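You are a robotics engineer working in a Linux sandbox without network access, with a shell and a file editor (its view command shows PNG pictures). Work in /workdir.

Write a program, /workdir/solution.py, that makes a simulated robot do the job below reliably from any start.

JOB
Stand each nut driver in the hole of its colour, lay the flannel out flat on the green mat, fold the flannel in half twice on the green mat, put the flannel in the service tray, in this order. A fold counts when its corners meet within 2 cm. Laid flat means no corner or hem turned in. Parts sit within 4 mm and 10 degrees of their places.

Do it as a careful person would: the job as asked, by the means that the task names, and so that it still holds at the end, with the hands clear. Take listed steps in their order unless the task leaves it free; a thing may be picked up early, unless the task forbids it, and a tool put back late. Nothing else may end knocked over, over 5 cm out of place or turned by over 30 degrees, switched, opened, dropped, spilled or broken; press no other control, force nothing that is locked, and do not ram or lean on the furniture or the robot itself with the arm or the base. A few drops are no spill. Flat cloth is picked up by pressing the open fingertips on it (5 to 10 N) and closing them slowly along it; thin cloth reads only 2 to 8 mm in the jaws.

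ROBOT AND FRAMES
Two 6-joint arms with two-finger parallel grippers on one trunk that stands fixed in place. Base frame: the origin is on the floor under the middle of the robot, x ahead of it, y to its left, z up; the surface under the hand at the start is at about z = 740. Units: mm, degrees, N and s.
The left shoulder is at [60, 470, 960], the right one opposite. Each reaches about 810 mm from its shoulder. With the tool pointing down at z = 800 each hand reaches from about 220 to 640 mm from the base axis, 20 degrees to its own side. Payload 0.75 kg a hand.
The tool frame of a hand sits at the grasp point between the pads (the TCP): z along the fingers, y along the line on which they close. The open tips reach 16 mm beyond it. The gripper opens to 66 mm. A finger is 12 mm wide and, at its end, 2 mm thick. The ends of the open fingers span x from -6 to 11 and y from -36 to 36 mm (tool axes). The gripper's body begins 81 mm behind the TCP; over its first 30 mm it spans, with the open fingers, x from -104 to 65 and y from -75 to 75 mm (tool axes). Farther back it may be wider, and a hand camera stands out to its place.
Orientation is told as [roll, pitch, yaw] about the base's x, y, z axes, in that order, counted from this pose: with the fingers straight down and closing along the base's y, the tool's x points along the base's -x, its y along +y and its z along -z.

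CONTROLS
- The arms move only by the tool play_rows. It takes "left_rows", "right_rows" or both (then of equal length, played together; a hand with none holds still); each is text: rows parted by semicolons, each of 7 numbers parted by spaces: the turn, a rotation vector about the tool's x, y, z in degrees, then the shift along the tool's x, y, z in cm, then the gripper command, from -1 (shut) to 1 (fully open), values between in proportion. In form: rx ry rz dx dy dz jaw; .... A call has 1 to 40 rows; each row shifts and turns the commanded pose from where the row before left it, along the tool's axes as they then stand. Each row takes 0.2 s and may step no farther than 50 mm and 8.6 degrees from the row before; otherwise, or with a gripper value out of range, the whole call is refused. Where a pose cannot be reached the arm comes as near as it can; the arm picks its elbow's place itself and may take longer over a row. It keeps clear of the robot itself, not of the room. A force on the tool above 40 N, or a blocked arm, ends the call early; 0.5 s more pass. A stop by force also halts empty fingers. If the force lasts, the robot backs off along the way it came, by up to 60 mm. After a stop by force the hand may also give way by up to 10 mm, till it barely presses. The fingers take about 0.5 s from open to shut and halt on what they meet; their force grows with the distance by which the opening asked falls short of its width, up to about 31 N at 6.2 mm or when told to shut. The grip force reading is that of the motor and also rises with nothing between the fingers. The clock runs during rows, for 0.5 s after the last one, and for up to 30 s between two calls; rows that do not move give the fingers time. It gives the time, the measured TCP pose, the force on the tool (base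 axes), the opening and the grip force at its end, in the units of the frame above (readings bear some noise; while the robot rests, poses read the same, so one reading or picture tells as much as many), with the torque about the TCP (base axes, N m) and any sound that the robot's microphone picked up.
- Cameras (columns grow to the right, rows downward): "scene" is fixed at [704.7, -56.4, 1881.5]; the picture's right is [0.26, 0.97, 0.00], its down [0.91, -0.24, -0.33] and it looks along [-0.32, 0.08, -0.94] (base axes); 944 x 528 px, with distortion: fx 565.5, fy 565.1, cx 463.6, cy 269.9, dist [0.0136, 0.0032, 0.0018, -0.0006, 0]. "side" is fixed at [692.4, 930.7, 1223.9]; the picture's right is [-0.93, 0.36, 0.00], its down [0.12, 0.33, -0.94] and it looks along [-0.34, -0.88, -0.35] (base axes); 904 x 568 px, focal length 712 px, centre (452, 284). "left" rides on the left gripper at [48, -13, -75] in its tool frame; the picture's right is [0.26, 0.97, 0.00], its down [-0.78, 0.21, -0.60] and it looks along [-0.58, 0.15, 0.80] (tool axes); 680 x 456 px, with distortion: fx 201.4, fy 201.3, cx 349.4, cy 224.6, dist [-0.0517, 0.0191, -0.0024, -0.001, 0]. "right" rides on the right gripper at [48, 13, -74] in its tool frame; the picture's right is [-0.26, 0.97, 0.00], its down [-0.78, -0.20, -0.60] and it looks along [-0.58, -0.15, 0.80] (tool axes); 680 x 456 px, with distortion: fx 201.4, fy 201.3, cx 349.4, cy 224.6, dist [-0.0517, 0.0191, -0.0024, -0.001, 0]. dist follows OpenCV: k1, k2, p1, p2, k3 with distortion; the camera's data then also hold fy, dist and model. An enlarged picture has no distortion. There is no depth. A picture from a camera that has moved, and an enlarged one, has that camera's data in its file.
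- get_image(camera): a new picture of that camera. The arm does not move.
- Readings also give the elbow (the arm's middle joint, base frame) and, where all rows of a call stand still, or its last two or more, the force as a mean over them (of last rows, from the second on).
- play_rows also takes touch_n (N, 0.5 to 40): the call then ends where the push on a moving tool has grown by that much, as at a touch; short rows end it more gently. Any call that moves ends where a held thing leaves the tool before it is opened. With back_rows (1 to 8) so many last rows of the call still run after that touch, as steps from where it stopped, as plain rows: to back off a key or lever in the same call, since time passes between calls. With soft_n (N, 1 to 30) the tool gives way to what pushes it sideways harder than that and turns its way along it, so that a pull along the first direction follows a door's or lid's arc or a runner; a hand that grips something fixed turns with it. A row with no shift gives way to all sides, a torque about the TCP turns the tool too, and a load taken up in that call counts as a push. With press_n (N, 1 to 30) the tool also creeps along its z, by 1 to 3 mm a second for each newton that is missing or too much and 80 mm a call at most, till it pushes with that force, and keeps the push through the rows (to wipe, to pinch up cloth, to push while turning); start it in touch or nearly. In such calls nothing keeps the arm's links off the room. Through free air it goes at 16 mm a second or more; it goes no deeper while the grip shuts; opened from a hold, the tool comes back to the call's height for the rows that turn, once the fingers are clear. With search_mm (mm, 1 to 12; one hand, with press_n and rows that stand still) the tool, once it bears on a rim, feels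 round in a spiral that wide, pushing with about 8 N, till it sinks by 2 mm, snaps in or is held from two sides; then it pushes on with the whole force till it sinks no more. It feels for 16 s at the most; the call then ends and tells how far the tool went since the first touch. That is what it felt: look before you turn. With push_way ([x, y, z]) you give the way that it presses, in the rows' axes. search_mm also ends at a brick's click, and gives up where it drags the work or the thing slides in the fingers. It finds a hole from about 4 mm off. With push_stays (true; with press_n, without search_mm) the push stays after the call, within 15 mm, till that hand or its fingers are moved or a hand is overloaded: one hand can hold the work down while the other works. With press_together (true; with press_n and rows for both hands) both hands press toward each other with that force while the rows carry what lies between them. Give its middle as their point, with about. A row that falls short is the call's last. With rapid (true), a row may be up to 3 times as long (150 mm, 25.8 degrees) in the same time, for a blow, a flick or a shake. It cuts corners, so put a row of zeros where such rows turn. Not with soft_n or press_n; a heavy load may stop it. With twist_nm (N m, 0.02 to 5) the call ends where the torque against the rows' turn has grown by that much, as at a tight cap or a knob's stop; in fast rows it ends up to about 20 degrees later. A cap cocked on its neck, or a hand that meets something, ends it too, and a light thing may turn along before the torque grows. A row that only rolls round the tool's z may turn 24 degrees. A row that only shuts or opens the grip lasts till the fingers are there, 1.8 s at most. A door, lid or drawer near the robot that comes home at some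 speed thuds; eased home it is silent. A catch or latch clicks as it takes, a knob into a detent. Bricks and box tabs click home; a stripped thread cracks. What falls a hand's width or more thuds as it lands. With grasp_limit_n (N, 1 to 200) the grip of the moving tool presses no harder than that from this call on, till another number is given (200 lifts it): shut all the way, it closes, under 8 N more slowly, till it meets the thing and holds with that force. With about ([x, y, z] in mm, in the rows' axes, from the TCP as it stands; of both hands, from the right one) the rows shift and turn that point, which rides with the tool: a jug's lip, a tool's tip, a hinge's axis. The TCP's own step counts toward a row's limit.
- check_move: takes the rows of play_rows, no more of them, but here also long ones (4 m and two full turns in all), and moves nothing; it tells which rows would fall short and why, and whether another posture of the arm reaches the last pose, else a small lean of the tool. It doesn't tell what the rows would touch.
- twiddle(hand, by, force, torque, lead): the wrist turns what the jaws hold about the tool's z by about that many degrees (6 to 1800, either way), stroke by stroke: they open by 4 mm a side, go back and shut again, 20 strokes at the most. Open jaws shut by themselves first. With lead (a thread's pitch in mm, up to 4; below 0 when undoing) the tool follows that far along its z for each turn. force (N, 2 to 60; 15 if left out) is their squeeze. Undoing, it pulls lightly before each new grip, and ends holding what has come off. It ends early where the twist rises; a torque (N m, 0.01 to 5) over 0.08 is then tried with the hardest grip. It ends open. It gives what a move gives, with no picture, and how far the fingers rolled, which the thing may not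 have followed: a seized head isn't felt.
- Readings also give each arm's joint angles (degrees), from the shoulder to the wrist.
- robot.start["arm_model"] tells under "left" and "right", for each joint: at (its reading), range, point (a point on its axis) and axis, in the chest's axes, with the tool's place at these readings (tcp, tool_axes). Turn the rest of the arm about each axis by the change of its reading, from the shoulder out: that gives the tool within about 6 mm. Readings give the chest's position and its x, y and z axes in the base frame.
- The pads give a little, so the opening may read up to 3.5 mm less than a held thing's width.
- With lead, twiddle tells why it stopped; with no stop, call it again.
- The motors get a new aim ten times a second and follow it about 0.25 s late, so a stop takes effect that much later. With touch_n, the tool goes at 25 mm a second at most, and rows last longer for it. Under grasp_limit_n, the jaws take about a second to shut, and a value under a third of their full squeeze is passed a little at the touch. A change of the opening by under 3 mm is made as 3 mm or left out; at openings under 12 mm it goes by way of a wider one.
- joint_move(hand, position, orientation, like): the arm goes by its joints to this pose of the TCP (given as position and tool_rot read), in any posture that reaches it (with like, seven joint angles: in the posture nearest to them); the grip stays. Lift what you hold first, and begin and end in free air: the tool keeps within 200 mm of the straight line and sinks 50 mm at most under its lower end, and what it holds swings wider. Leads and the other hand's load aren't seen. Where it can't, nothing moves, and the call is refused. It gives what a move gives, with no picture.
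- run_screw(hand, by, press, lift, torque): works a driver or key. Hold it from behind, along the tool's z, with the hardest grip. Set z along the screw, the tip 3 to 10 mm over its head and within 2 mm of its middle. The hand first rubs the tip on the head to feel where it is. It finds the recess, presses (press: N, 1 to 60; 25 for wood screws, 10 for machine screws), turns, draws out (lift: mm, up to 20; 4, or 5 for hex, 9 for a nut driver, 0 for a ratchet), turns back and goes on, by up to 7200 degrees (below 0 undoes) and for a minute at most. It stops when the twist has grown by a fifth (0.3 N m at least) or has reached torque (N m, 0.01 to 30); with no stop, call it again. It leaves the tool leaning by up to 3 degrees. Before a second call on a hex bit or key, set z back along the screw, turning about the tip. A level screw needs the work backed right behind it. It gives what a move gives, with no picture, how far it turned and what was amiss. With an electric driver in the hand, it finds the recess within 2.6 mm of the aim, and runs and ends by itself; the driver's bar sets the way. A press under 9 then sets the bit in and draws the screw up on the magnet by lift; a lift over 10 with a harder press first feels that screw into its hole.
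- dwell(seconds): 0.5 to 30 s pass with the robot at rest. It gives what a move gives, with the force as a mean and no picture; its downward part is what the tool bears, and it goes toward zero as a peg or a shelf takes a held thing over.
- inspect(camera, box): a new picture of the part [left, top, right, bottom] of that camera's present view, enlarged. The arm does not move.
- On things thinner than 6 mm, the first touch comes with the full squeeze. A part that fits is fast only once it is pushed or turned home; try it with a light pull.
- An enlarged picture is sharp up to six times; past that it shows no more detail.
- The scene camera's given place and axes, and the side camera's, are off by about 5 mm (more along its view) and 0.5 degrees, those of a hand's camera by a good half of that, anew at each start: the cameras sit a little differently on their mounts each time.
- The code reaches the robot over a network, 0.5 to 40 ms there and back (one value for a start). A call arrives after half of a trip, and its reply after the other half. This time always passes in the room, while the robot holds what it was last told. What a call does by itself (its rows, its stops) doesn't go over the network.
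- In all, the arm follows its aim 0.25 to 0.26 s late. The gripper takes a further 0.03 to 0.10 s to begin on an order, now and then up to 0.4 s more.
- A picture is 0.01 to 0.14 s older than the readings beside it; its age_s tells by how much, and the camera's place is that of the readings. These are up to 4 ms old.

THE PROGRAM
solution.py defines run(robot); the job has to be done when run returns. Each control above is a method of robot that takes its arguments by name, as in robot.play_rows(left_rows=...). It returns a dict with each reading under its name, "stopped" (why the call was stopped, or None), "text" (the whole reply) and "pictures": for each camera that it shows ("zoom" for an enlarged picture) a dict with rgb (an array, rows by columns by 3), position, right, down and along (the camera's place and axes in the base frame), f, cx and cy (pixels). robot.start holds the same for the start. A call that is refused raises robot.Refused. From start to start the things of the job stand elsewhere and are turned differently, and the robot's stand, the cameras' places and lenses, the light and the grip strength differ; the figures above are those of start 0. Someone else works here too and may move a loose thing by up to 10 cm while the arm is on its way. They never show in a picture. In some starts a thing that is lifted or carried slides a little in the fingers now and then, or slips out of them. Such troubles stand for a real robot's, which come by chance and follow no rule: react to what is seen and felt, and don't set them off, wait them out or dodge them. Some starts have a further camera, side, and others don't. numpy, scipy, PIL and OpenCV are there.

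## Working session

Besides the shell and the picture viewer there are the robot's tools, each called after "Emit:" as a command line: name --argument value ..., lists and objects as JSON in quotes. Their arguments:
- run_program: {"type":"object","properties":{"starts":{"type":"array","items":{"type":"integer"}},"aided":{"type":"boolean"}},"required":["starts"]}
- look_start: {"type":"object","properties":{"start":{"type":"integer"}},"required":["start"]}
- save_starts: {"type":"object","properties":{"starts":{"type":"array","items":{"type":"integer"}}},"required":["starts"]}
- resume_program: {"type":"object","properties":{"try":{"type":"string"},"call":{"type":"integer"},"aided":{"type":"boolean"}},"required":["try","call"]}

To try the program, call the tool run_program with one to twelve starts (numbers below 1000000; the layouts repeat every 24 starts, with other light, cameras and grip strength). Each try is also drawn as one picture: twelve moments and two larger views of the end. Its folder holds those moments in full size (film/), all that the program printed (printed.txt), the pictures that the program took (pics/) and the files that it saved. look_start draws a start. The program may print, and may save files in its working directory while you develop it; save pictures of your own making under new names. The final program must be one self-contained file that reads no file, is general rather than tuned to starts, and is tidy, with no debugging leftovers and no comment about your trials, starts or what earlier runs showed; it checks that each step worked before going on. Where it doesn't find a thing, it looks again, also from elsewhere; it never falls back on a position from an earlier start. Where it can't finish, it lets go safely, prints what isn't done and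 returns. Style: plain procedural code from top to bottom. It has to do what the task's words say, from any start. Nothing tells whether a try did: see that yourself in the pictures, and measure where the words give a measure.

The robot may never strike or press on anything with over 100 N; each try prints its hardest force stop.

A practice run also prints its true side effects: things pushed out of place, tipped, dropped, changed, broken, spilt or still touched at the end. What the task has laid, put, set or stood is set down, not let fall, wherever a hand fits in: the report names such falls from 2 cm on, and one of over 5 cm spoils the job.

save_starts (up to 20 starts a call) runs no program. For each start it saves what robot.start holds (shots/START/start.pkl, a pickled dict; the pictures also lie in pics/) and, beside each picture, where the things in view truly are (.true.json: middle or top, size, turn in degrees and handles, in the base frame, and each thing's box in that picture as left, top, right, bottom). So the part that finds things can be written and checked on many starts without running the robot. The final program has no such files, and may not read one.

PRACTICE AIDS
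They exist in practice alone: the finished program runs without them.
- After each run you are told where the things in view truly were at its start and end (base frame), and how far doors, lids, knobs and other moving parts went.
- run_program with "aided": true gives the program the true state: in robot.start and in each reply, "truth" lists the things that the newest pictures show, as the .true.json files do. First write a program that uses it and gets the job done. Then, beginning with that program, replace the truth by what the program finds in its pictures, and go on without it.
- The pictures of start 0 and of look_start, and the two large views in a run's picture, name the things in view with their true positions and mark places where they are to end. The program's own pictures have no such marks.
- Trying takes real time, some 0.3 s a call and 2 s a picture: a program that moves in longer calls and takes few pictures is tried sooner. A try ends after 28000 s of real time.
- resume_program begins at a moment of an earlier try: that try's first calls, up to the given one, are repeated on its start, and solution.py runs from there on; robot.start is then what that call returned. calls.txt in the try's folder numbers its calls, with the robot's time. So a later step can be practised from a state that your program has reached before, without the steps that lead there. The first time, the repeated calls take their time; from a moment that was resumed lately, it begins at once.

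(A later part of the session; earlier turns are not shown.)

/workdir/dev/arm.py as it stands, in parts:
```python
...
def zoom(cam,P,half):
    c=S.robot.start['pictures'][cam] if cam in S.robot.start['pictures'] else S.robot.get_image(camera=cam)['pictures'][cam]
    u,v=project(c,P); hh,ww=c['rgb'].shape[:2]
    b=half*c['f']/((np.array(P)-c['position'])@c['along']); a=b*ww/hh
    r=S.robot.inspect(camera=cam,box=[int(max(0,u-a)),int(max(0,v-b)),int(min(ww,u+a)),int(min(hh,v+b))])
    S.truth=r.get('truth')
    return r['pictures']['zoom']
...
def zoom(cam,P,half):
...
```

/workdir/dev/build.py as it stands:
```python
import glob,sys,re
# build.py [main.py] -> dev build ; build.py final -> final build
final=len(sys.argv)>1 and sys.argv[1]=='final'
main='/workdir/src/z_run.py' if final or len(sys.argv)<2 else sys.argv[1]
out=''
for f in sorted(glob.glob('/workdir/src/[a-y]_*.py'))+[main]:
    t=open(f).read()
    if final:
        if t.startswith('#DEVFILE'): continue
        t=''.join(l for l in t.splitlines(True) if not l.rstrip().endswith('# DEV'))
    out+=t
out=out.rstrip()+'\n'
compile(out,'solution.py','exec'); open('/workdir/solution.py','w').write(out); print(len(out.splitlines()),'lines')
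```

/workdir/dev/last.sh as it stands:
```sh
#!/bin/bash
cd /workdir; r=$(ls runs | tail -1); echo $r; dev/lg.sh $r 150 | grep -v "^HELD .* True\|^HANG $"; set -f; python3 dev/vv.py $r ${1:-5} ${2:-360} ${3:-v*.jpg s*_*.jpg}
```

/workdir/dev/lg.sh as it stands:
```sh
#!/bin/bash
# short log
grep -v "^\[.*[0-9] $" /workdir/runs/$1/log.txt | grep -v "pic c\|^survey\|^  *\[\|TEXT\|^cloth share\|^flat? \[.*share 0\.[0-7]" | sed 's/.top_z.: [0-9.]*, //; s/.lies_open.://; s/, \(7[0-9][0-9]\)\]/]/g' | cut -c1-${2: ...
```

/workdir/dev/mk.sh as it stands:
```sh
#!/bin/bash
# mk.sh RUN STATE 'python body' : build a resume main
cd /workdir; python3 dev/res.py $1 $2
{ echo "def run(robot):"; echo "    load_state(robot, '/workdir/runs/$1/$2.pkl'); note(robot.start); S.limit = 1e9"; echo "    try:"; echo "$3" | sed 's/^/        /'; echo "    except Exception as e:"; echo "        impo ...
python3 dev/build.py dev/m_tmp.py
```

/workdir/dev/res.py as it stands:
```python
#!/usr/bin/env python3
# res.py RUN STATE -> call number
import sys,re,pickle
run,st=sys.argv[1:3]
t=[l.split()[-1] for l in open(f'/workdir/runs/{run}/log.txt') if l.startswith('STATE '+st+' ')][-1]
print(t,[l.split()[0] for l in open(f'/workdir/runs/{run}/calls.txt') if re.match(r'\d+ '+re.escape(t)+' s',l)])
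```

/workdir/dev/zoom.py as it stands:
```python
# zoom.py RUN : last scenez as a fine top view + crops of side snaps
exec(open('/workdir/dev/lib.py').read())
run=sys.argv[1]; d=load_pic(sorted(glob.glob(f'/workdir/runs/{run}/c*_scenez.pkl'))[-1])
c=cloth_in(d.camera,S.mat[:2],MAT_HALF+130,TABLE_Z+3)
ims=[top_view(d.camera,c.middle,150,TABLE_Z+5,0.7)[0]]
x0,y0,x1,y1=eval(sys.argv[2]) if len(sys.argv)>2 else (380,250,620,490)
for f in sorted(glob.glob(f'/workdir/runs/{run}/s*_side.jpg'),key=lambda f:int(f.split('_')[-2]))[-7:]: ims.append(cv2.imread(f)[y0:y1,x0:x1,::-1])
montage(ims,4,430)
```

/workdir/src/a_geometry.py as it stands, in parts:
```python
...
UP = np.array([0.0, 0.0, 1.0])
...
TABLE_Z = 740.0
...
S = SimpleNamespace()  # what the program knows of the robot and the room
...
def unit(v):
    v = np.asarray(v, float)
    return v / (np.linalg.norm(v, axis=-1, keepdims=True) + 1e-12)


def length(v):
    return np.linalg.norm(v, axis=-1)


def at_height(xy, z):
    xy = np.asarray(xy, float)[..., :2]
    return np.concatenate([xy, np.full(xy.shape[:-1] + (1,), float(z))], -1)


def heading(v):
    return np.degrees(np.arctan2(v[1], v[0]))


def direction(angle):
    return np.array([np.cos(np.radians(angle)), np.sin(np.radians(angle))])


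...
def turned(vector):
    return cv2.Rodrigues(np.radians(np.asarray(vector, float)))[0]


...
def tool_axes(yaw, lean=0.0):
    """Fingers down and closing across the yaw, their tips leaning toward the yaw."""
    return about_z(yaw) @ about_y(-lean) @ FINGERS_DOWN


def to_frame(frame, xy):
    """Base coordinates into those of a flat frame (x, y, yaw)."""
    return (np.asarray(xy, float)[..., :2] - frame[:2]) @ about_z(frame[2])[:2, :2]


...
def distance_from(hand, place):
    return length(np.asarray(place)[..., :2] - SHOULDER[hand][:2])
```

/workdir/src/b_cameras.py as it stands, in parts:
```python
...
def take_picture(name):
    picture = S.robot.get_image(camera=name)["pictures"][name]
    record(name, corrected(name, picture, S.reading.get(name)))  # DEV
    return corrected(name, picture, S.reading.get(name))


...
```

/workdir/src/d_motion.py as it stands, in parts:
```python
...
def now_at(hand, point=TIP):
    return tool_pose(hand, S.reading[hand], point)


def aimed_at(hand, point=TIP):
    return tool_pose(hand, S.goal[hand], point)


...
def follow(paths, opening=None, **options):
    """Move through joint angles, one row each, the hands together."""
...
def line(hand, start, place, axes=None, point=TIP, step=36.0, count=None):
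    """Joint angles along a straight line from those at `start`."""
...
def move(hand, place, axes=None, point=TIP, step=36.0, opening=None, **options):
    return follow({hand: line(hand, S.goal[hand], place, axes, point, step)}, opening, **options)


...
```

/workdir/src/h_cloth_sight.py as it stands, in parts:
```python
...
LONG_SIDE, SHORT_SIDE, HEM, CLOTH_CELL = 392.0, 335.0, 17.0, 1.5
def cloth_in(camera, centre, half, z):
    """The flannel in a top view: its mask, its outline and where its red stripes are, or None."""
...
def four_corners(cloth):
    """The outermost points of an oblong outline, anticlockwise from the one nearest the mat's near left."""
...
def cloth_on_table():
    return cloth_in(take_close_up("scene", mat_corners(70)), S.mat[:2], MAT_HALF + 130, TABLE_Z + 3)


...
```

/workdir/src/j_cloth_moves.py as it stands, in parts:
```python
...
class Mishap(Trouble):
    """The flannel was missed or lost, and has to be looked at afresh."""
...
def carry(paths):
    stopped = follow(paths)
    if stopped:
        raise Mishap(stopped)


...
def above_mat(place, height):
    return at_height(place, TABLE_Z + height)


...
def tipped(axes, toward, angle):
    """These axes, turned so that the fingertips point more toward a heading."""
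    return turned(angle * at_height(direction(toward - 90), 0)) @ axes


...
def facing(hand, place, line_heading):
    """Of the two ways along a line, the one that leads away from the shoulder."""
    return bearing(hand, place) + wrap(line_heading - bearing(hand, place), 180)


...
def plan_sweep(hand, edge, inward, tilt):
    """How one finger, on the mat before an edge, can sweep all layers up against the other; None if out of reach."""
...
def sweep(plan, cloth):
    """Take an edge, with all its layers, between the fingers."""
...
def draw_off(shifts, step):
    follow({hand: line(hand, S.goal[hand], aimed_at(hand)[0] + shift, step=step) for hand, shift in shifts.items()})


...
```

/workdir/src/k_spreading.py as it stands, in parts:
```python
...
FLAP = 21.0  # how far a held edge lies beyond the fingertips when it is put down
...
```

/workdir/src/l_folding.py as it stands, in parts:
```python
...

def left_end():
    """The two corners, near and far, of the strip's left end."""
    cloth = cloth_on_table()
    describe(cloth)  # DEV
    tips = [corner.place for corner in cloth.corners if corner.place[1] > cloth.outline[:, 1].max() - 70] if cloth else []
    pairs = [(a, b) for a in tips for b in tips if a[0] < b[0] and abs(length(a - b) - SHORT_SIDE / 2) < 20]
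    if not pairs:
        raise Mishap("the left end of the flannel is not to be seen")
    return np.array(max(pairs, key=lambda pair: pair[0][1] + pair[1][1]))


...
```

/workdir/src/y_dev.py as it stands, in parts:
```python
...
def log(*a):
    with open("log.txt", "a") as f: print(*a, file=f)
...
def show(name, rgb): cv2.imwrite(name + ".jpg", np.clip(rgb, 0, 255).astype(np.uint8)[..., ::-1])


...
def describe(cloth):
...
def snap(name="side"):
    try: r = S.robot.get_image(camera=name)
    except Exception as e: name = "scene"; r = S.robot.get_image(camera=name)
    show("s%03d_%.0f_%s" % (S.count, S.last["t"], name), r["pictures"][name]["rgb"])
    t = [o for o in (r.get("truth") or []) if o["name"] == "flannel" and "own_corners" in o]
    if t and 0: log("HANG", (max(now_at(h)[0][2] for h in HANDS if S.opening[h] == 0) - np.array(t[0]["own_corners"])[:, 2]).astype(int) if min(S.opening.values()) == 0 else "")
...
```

View /workdir/dev/v.jpg

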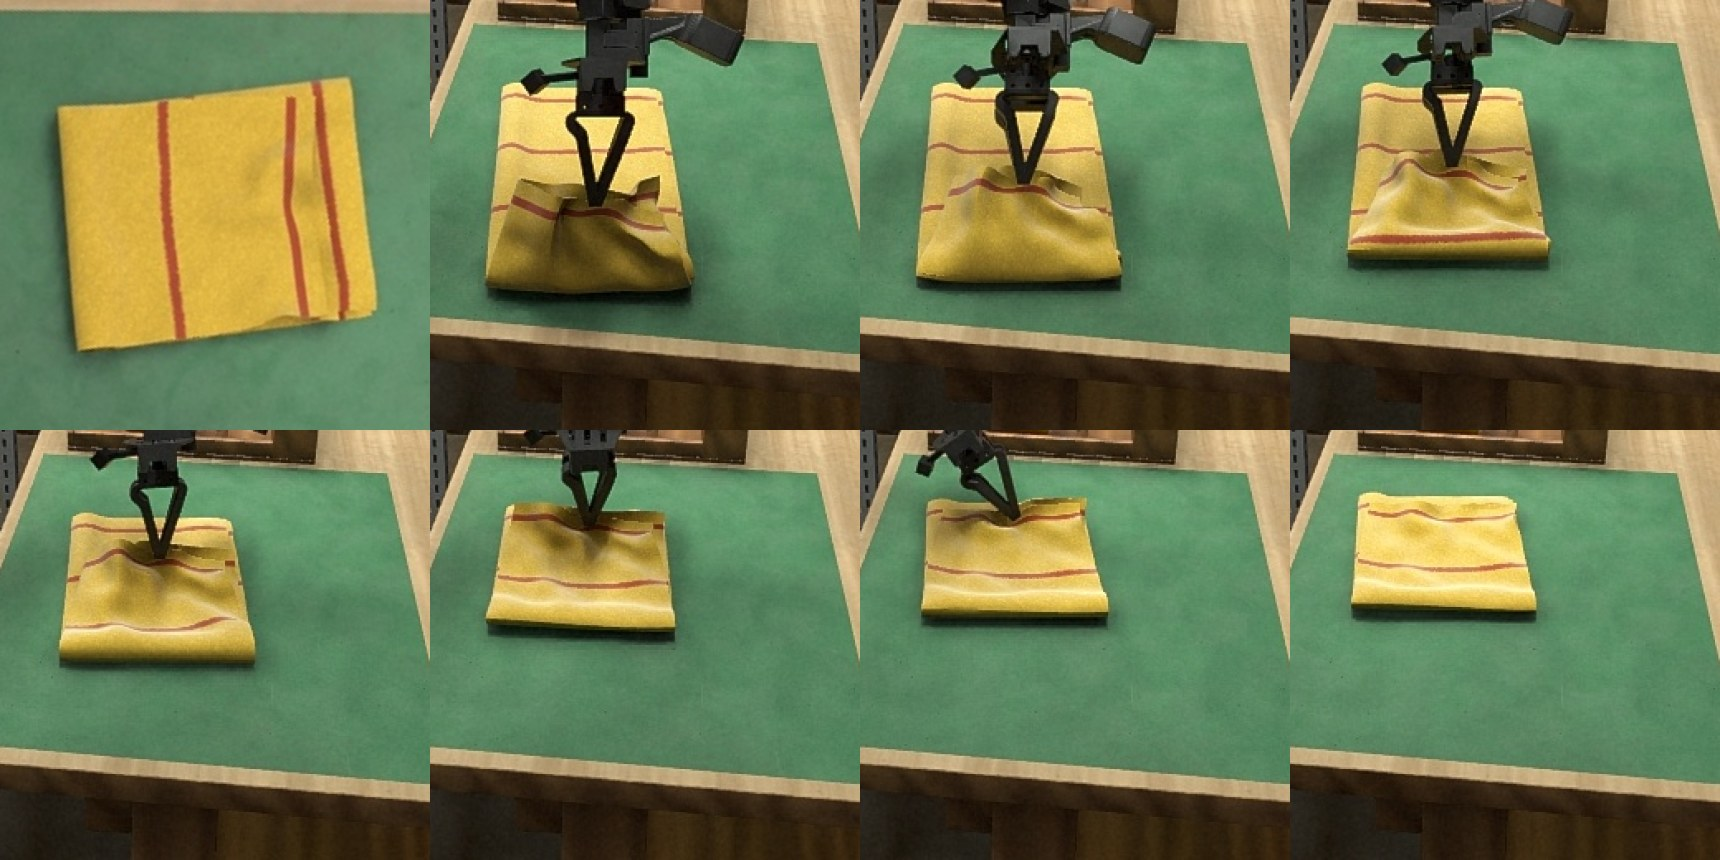

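```bash
cd /workdir; python3 - <<'EOF'
p='src/l_folding.py'; s=open(p).read()
s=s[:s.index('def left_end')]
s+='''def left_end(cloth, way):
    """The two corners, near and far, of the strip's left end."""
    describe(cloth)  # DEV
    if cloth is None:
        raise Mishap("the left end of the flannel is not to be seen")
    return np.array([cloth.outline[np.argmax(cloth.outline @ direction(way + turn))] for turn in (45, -45)])


def fold_crosswise(strip, arc=((35, 50, 10), (85, 70, 30), (125, 56, 22), (185, 40, 12)), down=((90, 40), (45, 38), (18, 34), (6, 20))):
    """With the right hand, draw the strip within reach and roll both layers of its right end over to its left end."""
    near_left, near_right, far_right, far_left = four_corners(strip)
    start, way = (near_right + far_right) / 2, heading(far_left + near_left - far_right - near_right)
    plan = plan_sweep("right", start, way, 10.0)
    if not plan or not sweep(plan, strip):
        raise Mishap("the right hand could not take the end of the strip")
    drags = np.arange(0, 200, 5.0)
    drag = drags[np.argmax(distance_from("right", start + (LONG_SIDE + 10 - drags[:, None]) * direction(way)) < 610)]
    move("right", aimed_at("right")[0] - at_height(drag * direction(way), 0), step=14)
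    near, far = left_end(cloth_on_table(), way)
    way = heading(far - near) + 90
    end = (near + far) / 2 - FLAP * direction(way)
    start = end - (LONG_SIDE - 2 * FLAP) * direction(way)
    axes = lambda tilt: tipped(tool_axes(facing("right", end, way + 90)), way + 180, tilt)
    for along, height, tilt in arc:
        move("right", above_mat(start + along * direction(way), height), axes(tilt), step=14)
        snap()  # DEV
    for short, height in down:
        move("right", above_mat(end - short * direction(way), height), axes(10), step=14)
        snap()  # DEV
        camera = take_picture("right"); show("h%03d" % S.count, camera["rgb"]); S.truth = S.robot.get_image(camera="scene")["truth"]  # DEV
        near, far = left_end(cloth_in(camera, end, 130, TABLE_Z + 4), way)
        log("left end", near, far, "hand", now_at("right")[0])  # DEV
        if abs(length(far - near) - SHORT_SIDE / 2) < 15:
            end = (near + far) / 2 - FLAP * direction(way)
    move("right", above_mat(end, 14), axes(10), step=8)
    follow({"right": line("right", S.goal["right"], above_mat(end, 28), count=4)}, [16, 32, 48, 64])
    draw_off({"right": 60 * UP}, 15)
'''
open(p,'w').write(s)
EOF
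dev/mk.sh 035_start3 fold1 'fold_crosswise(look_at_cloth()); cloth = look_at_cloth(); save_state("fold2"); snap()'; sed -i 's/\[-7:\]/[-9:]/; s/montage(ims,4,430)/montage(ims+[cv2.imread(f)[...,::-1] for f in sorted(glob.glob(f"\/workdir\/runs\/{run}\/h*.jpg"))],5,360)/' dev/zoom.py
```

```text
451.4 ['273', '274']
2102 lines
```

Emit:
resume_program --try "runs/035_start3" --call 273 --aided true

```text
start 3: the program ran to its end; ended at 484 s after 39 calls; force stops 0; side effects: none; picture: runs/040_start3/film.png
truly, at the start (base frame, mm): service tray middle [463.0, 332.0, 769.0], turned -90.0 degrees; red nut driver middle [444.0, 263.0, 756.0], turned -90.0 degrees; orange nut driver middle [443.0, 447.0, 756.0], turned -90.0 degrees; yellow nut driver middle [443.0, 217.0, 756.0], turned -90.0 degrees; green nut driver middle [443.0, 355.0, 756.0], turned -90.0 degrees; blue nut driver middle [444.0, 401.0, 756.0], turned -90.0 degrees; black nut driver middle [443.0, 309.0, 756.0], turned -90.0 degrees; flannel middle [478.0, -79.0, 763.0], its own corners [[552.0, -91.0, 741.0], [474.0, -187.0, 743.0], [370.0, -134.0, 741.0], [547.0, 18.0, 741.0]], 20% lying open; green mat top [490.0, -78.0, 740.0], turned -90.0 degrees; service tray top [442.0, 332.0, 746.0], turned -90.0 degrees
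truly, at the end (base frame, mm): service tray middle [463.0, 332.0, 769.0], turned -90.0 degrees; red nut driver middle [444.0, 263.0, 756.0], turned -90.0 degrees; orange nut driver middle [443.0, 447.0, 756.0], turned -90.0 degrees; yellow nut driver middle [443.0, 217.0, 756.0], turned -90.0 degrees; green nut driver middle [443.0, 355.0, 756.0], turned -90.0 degrees; blue nut driver middle [444.0, 401.0, 756.0], turned -90.0 degrees; black nut driver middle [443.0, 309.0, 756.0], turned -90.0 degrees; flannel middle [447.0, -83.0, 745.0], its own corners [[517.0, 20.0, 741.0], [450.0, -63.0, 745.0], [516.0, 18.0, 759.0], [514.0, 23.0, 742.0]], 26% lying open; green mat top [490.0, -78.0, 740.0], turned -90.0 degrees; service tray top [442.0, 332.0, 746.0], turned -90.0 degrees; folded blue work t-shirt middle [514.0, 671.0, 769.0], turned -89.0 degrees; folded blue work t-shirt middle [531.0, 676.0, 749.0], turned -91.0 degrees
```

```bash
cd /workdir; r=$(ls runs | tail -1); dev/lg.sh $r; python3 dev/zoom.py $r "(380,290,640,550)"
```

```text
TRUTH [[514, 122], [551, -266], [549, -260], [510, 126]] { 0.51}
grip right [ 468.4 -261.8] yaw 5 lean 0 at [ 473.6 -240.6  743.4] w 3.0 g 6.4
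HELD sweep True 2.7
TRUTH [[517, 21], [540, -370], [554, -367], [514, 24]] { 0.5}
TRUTH [[518, 19], [447, -136], [520, -63], [514, 22]] { 0.31}
left end [402.9   6.8] [512.8  16.7] hand [444.9 -97.  777.7]
TRUTH [[518, 19], [442, -91], [518, -23], [514, 22]] { 0.28}
left end [388.    5.9] [479.3  17. ] hand [441.7 -52.9 774.9]
TRUTH [[518, 19], [439, -63], [516, 3], [514, 22]] { 0.26}
left end [380.4   6.2] [482.7  23.2] hand [439.4 -25.2 771.7]
TRUTH [[518, 19], [438, -52], [515, 14], [514, 22]] { 0.26}
left end [380.2   6.5] [558.4 -39.8] hand [437.8 -14.4 755.6]
TRUTH [[517, 20], [450, -63], [516, 18], [514, 23]] { 0.26}
STATE fold2 t 483.7
```

View /workdir/dev/v.jpg

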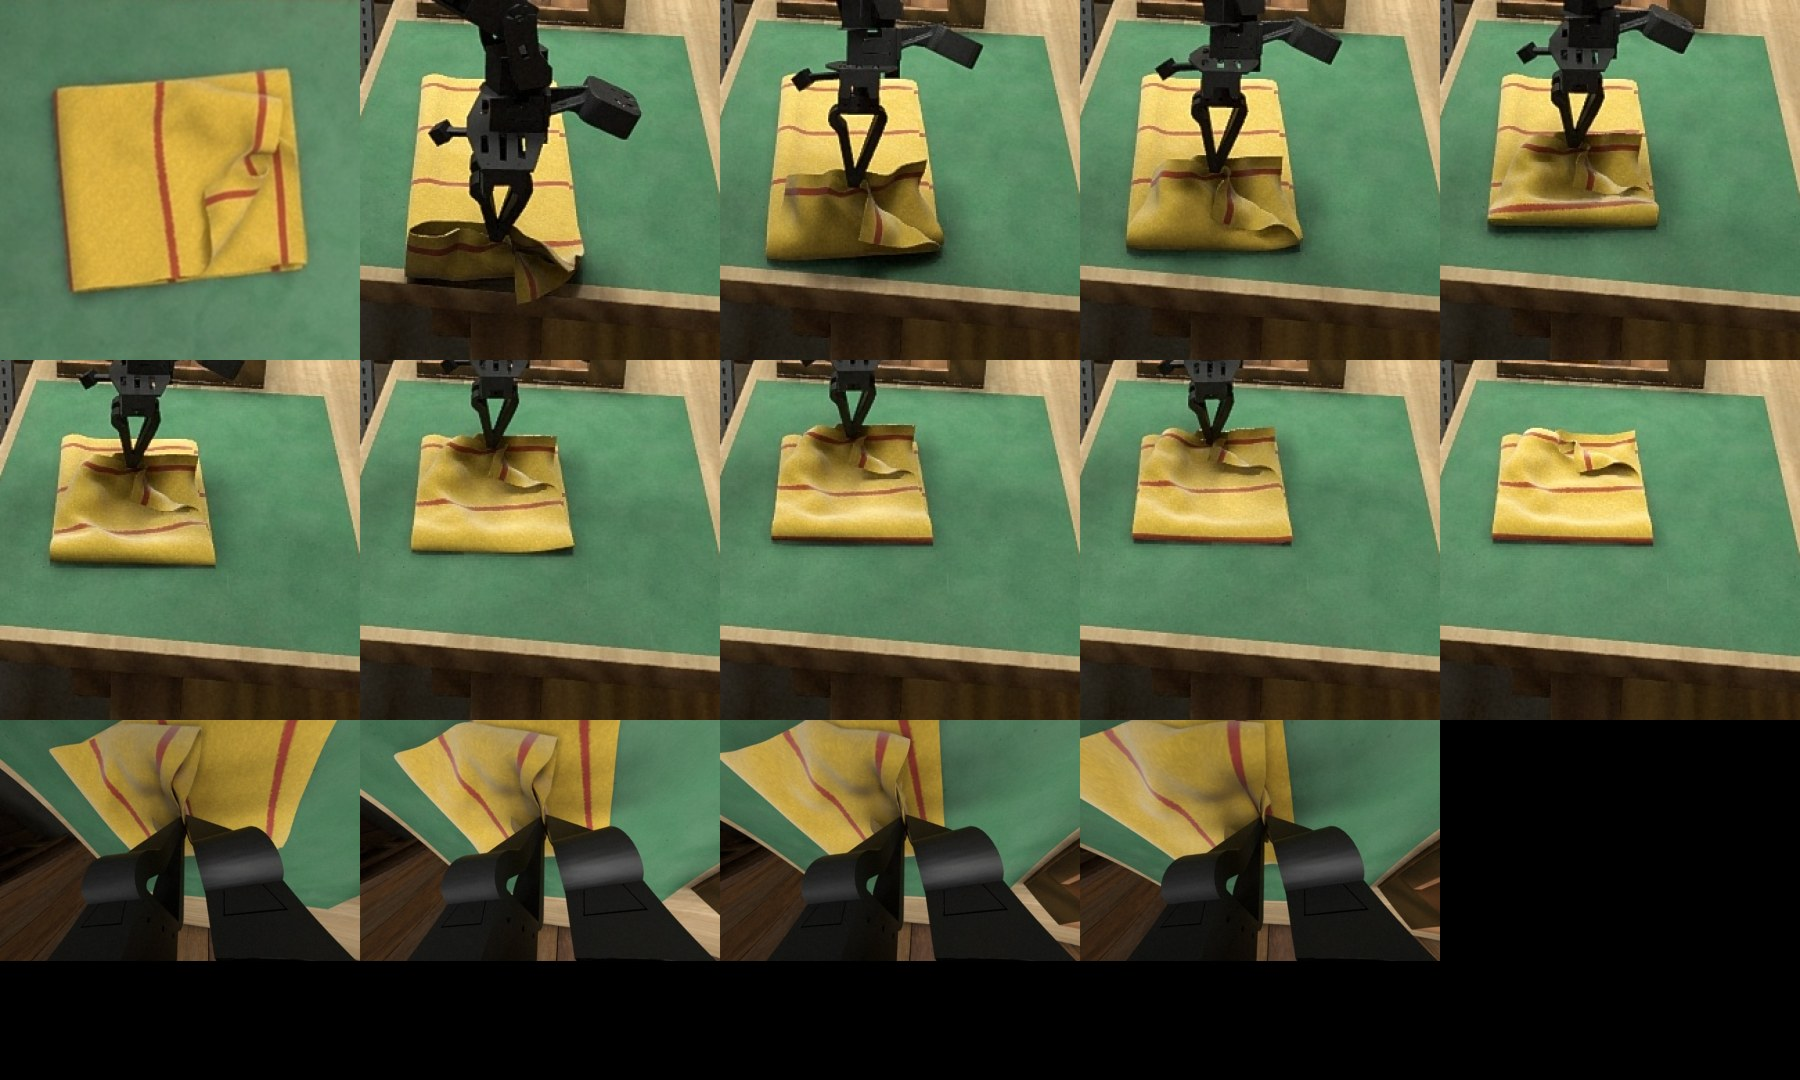

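```bash
cd /workdir
python3 - <<'EOF'
p='src/l_folding.py'; s=open(p).read()
s=s[:s.index('def left_end')]
s+='''def lower_end(end, way):
    """How far the strip's left end now lies beyond a place, as the right hand's camera sees it."""
    cloth = cloth_in(take_picture("right"), end, 130, TABLE_Z + 4)
    local = to_frame(np.r_[end, way], cloth.outline) if cloth else np.zeros((0, 2))
    beyond = local[(local[:, 0] > -30) & (np.abs(local[:, 1] - 42) < 20), 0]
    log("lower end", len(beyond), beyond.size and np.percentile(beyond, [10, 50, 90]))  # DEV
    return np.median(beyond) if len(beyond) > 10 and np.std(beyond) < 4 else 0.0


# The second fold's course: how far along the strip, how high, how far tipped forward and how far turned.
ROLL_OVER = ((30, 45, 28, 10), (75, 68, 48, 18), (120, 58, 48, 12), (170, 40, 22, 0), (230, 36, 10, 0))


def fold_crosswise(strip, inset=78.0, course=ROLL_OVER):
    """With the right hand, roll both layers of the strip's right end over to its left end, low enough that no corner droops."""
    near_left, near_right, far_right, far_left = four_corners(strip)
    start, way = far_right + inset * unit(near_right - far_right), heading(far_left + near_left - far_right - near_right)
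    plan = plan_sweep("right", start, way, 10.0)
    if not plan or not sweep(plan, strip):
        raise Mishap("the right hand could not take the end of the strip")
    end = far_left + inset * unit(near_left - far_left)

    def roll(place, along, height, tilt, turn=0.0):
        axes = tipped(tool_axes(plan.yaw + turn), way + turn + 180, tilt)
        carry({"right": line("right", S.goal["right"], above_mat(place + along * direction(way), height), axes, step=14)})
        snap()  # DEV

    for station in course:
        roll(start + FLAP * direction(way), *station)
    for short in (60, 20, 16, 14, 12, 10):
        roll(end, -FLAP - short, 36 if short > 20 else 30, 10)
        slid = lower_end(end, way)
        end = end + slid * direction(way)
        if short <= 20 and slid < 3:
            break
    roll(end, -FLAP, 14, 10)
    follow({"right": line("right", S.goal["right"], aimed_at("right")[0] + 14 * UP, count=4)}, [16, 32, 48, 64])
    draw_off({"right": 60 * UP}, 15)
'''
open(p,'w').write(s)
EOF
dev/mk.sh 035_start3 fold1 'fold_crosswise(look_at_cloth()); cloth = look_at_cloth(); save_state("fold2"); snap()'
```

```text
451.4 ['273', '274']
2103 lines
```

Emit:
resume_program --try "runs/035_start3" --call 273 --aided true

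```text
start 3: the program ran to its end; ended at 484 s after 31 calls; force stops 0; side effects: none; picture: runs/041_start3/film.png
truly, at the start (base frame, mm): service tray middle [463.0, 332.0, 769.0], turned -90.0 degrees; red nut driver middle [444.0, 263.0, 756.0], turned -90.0 degrees; orange nut driver middle [443.0, 447.0, 756.0], turned -90.0 degrees; yellow nut driver middle [443.0, 217.0, 756.0], turned -90.0 degrees; green nut driver middle [443.0, 355.0, 756.0], turned -90.0 degrees; blue nut driver middle [444.0, 401.0, 756.0], turned -90.0 degrees; black nut driver middle [443.0, 309.0, 756.0], turned -90.0 degrees; flannel middle [478.0, -79.0, 763.0], its own corners [[552.0, -91.0, 741.0], [474.0, -187.0, 743.0], [370.0, -134.0, 741.0], [547.0, 18.0, 741.0]], 20% lying open; green mat top [490.0, -78.0, 740.0], turned -90.0 degrees; service tray top [442.0, 332.0, 746.0], turned -90.0 degrees
truly, at the end (base frame, mm): service tray middle [463.0, 332.0, 769.0], turned -90.0 degrees; red nut driver middle [444.0, 263.0, 756.0], turned -90.0 degrees; orange nut driver middle [443.0, 447.0, 756.0], turned -90.0 degrees; yellow nut driver middle [443.0, 217.0, 756.0], turned -90.0 degrees; green nut driver middle [443.0, 355.0, 756.0], turned -90.0 degrees; blue nut driver middle [444.0, 401.0, 756.0], turned -90.0 degrees; black nut driver middle [443.0, 309.0, 756.0], turned -90.0 degrees; flannel middle [438.0, 8.0, 745.0], its own corners [[503.0, 119.0, 741.0], [501.0, 94.0, 753.0], [507.0, 97.0, 750.0], [499.0, 123.0, 741.0]], 27% lying open; green mat top [490.0, -78.0, 740.0], turned -90.0 degrees; service tray top [442.0, 332.0, 746.0], turned -90.0 degrees; folded blue work t-shirt middle [514.0, 671.0, 769.0], turned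 -89.0 degrees; folded blue work t-shirt middle [531.0, 676.0, 749.0], turned -91.0 degrees
```

```bash
cd /workdir; r=$(ls runs | tail -1); dev/lg.sh $r; python3 dev/zoom.py $r "(380,270,640,530)"
```

```text
TRUTH [[514, 122], [551, -266], [549, -260], [510, 126]] { 0.51}
grip right [ 472.9 -261.3] yaw 5 lean 0 at [ 477.5 -239.9  743.5] w 2.7 g 6.8
HELD sweep True 2.7
lower end 28 [-24.5  -3.8   1. ]
lower end 36 [-21.9   5.3  13.2]
TRUTH [[503, 119], [501, 94], [507, 97], [499, 123]] { 0.27}
STATE fold2 t 483.5
```

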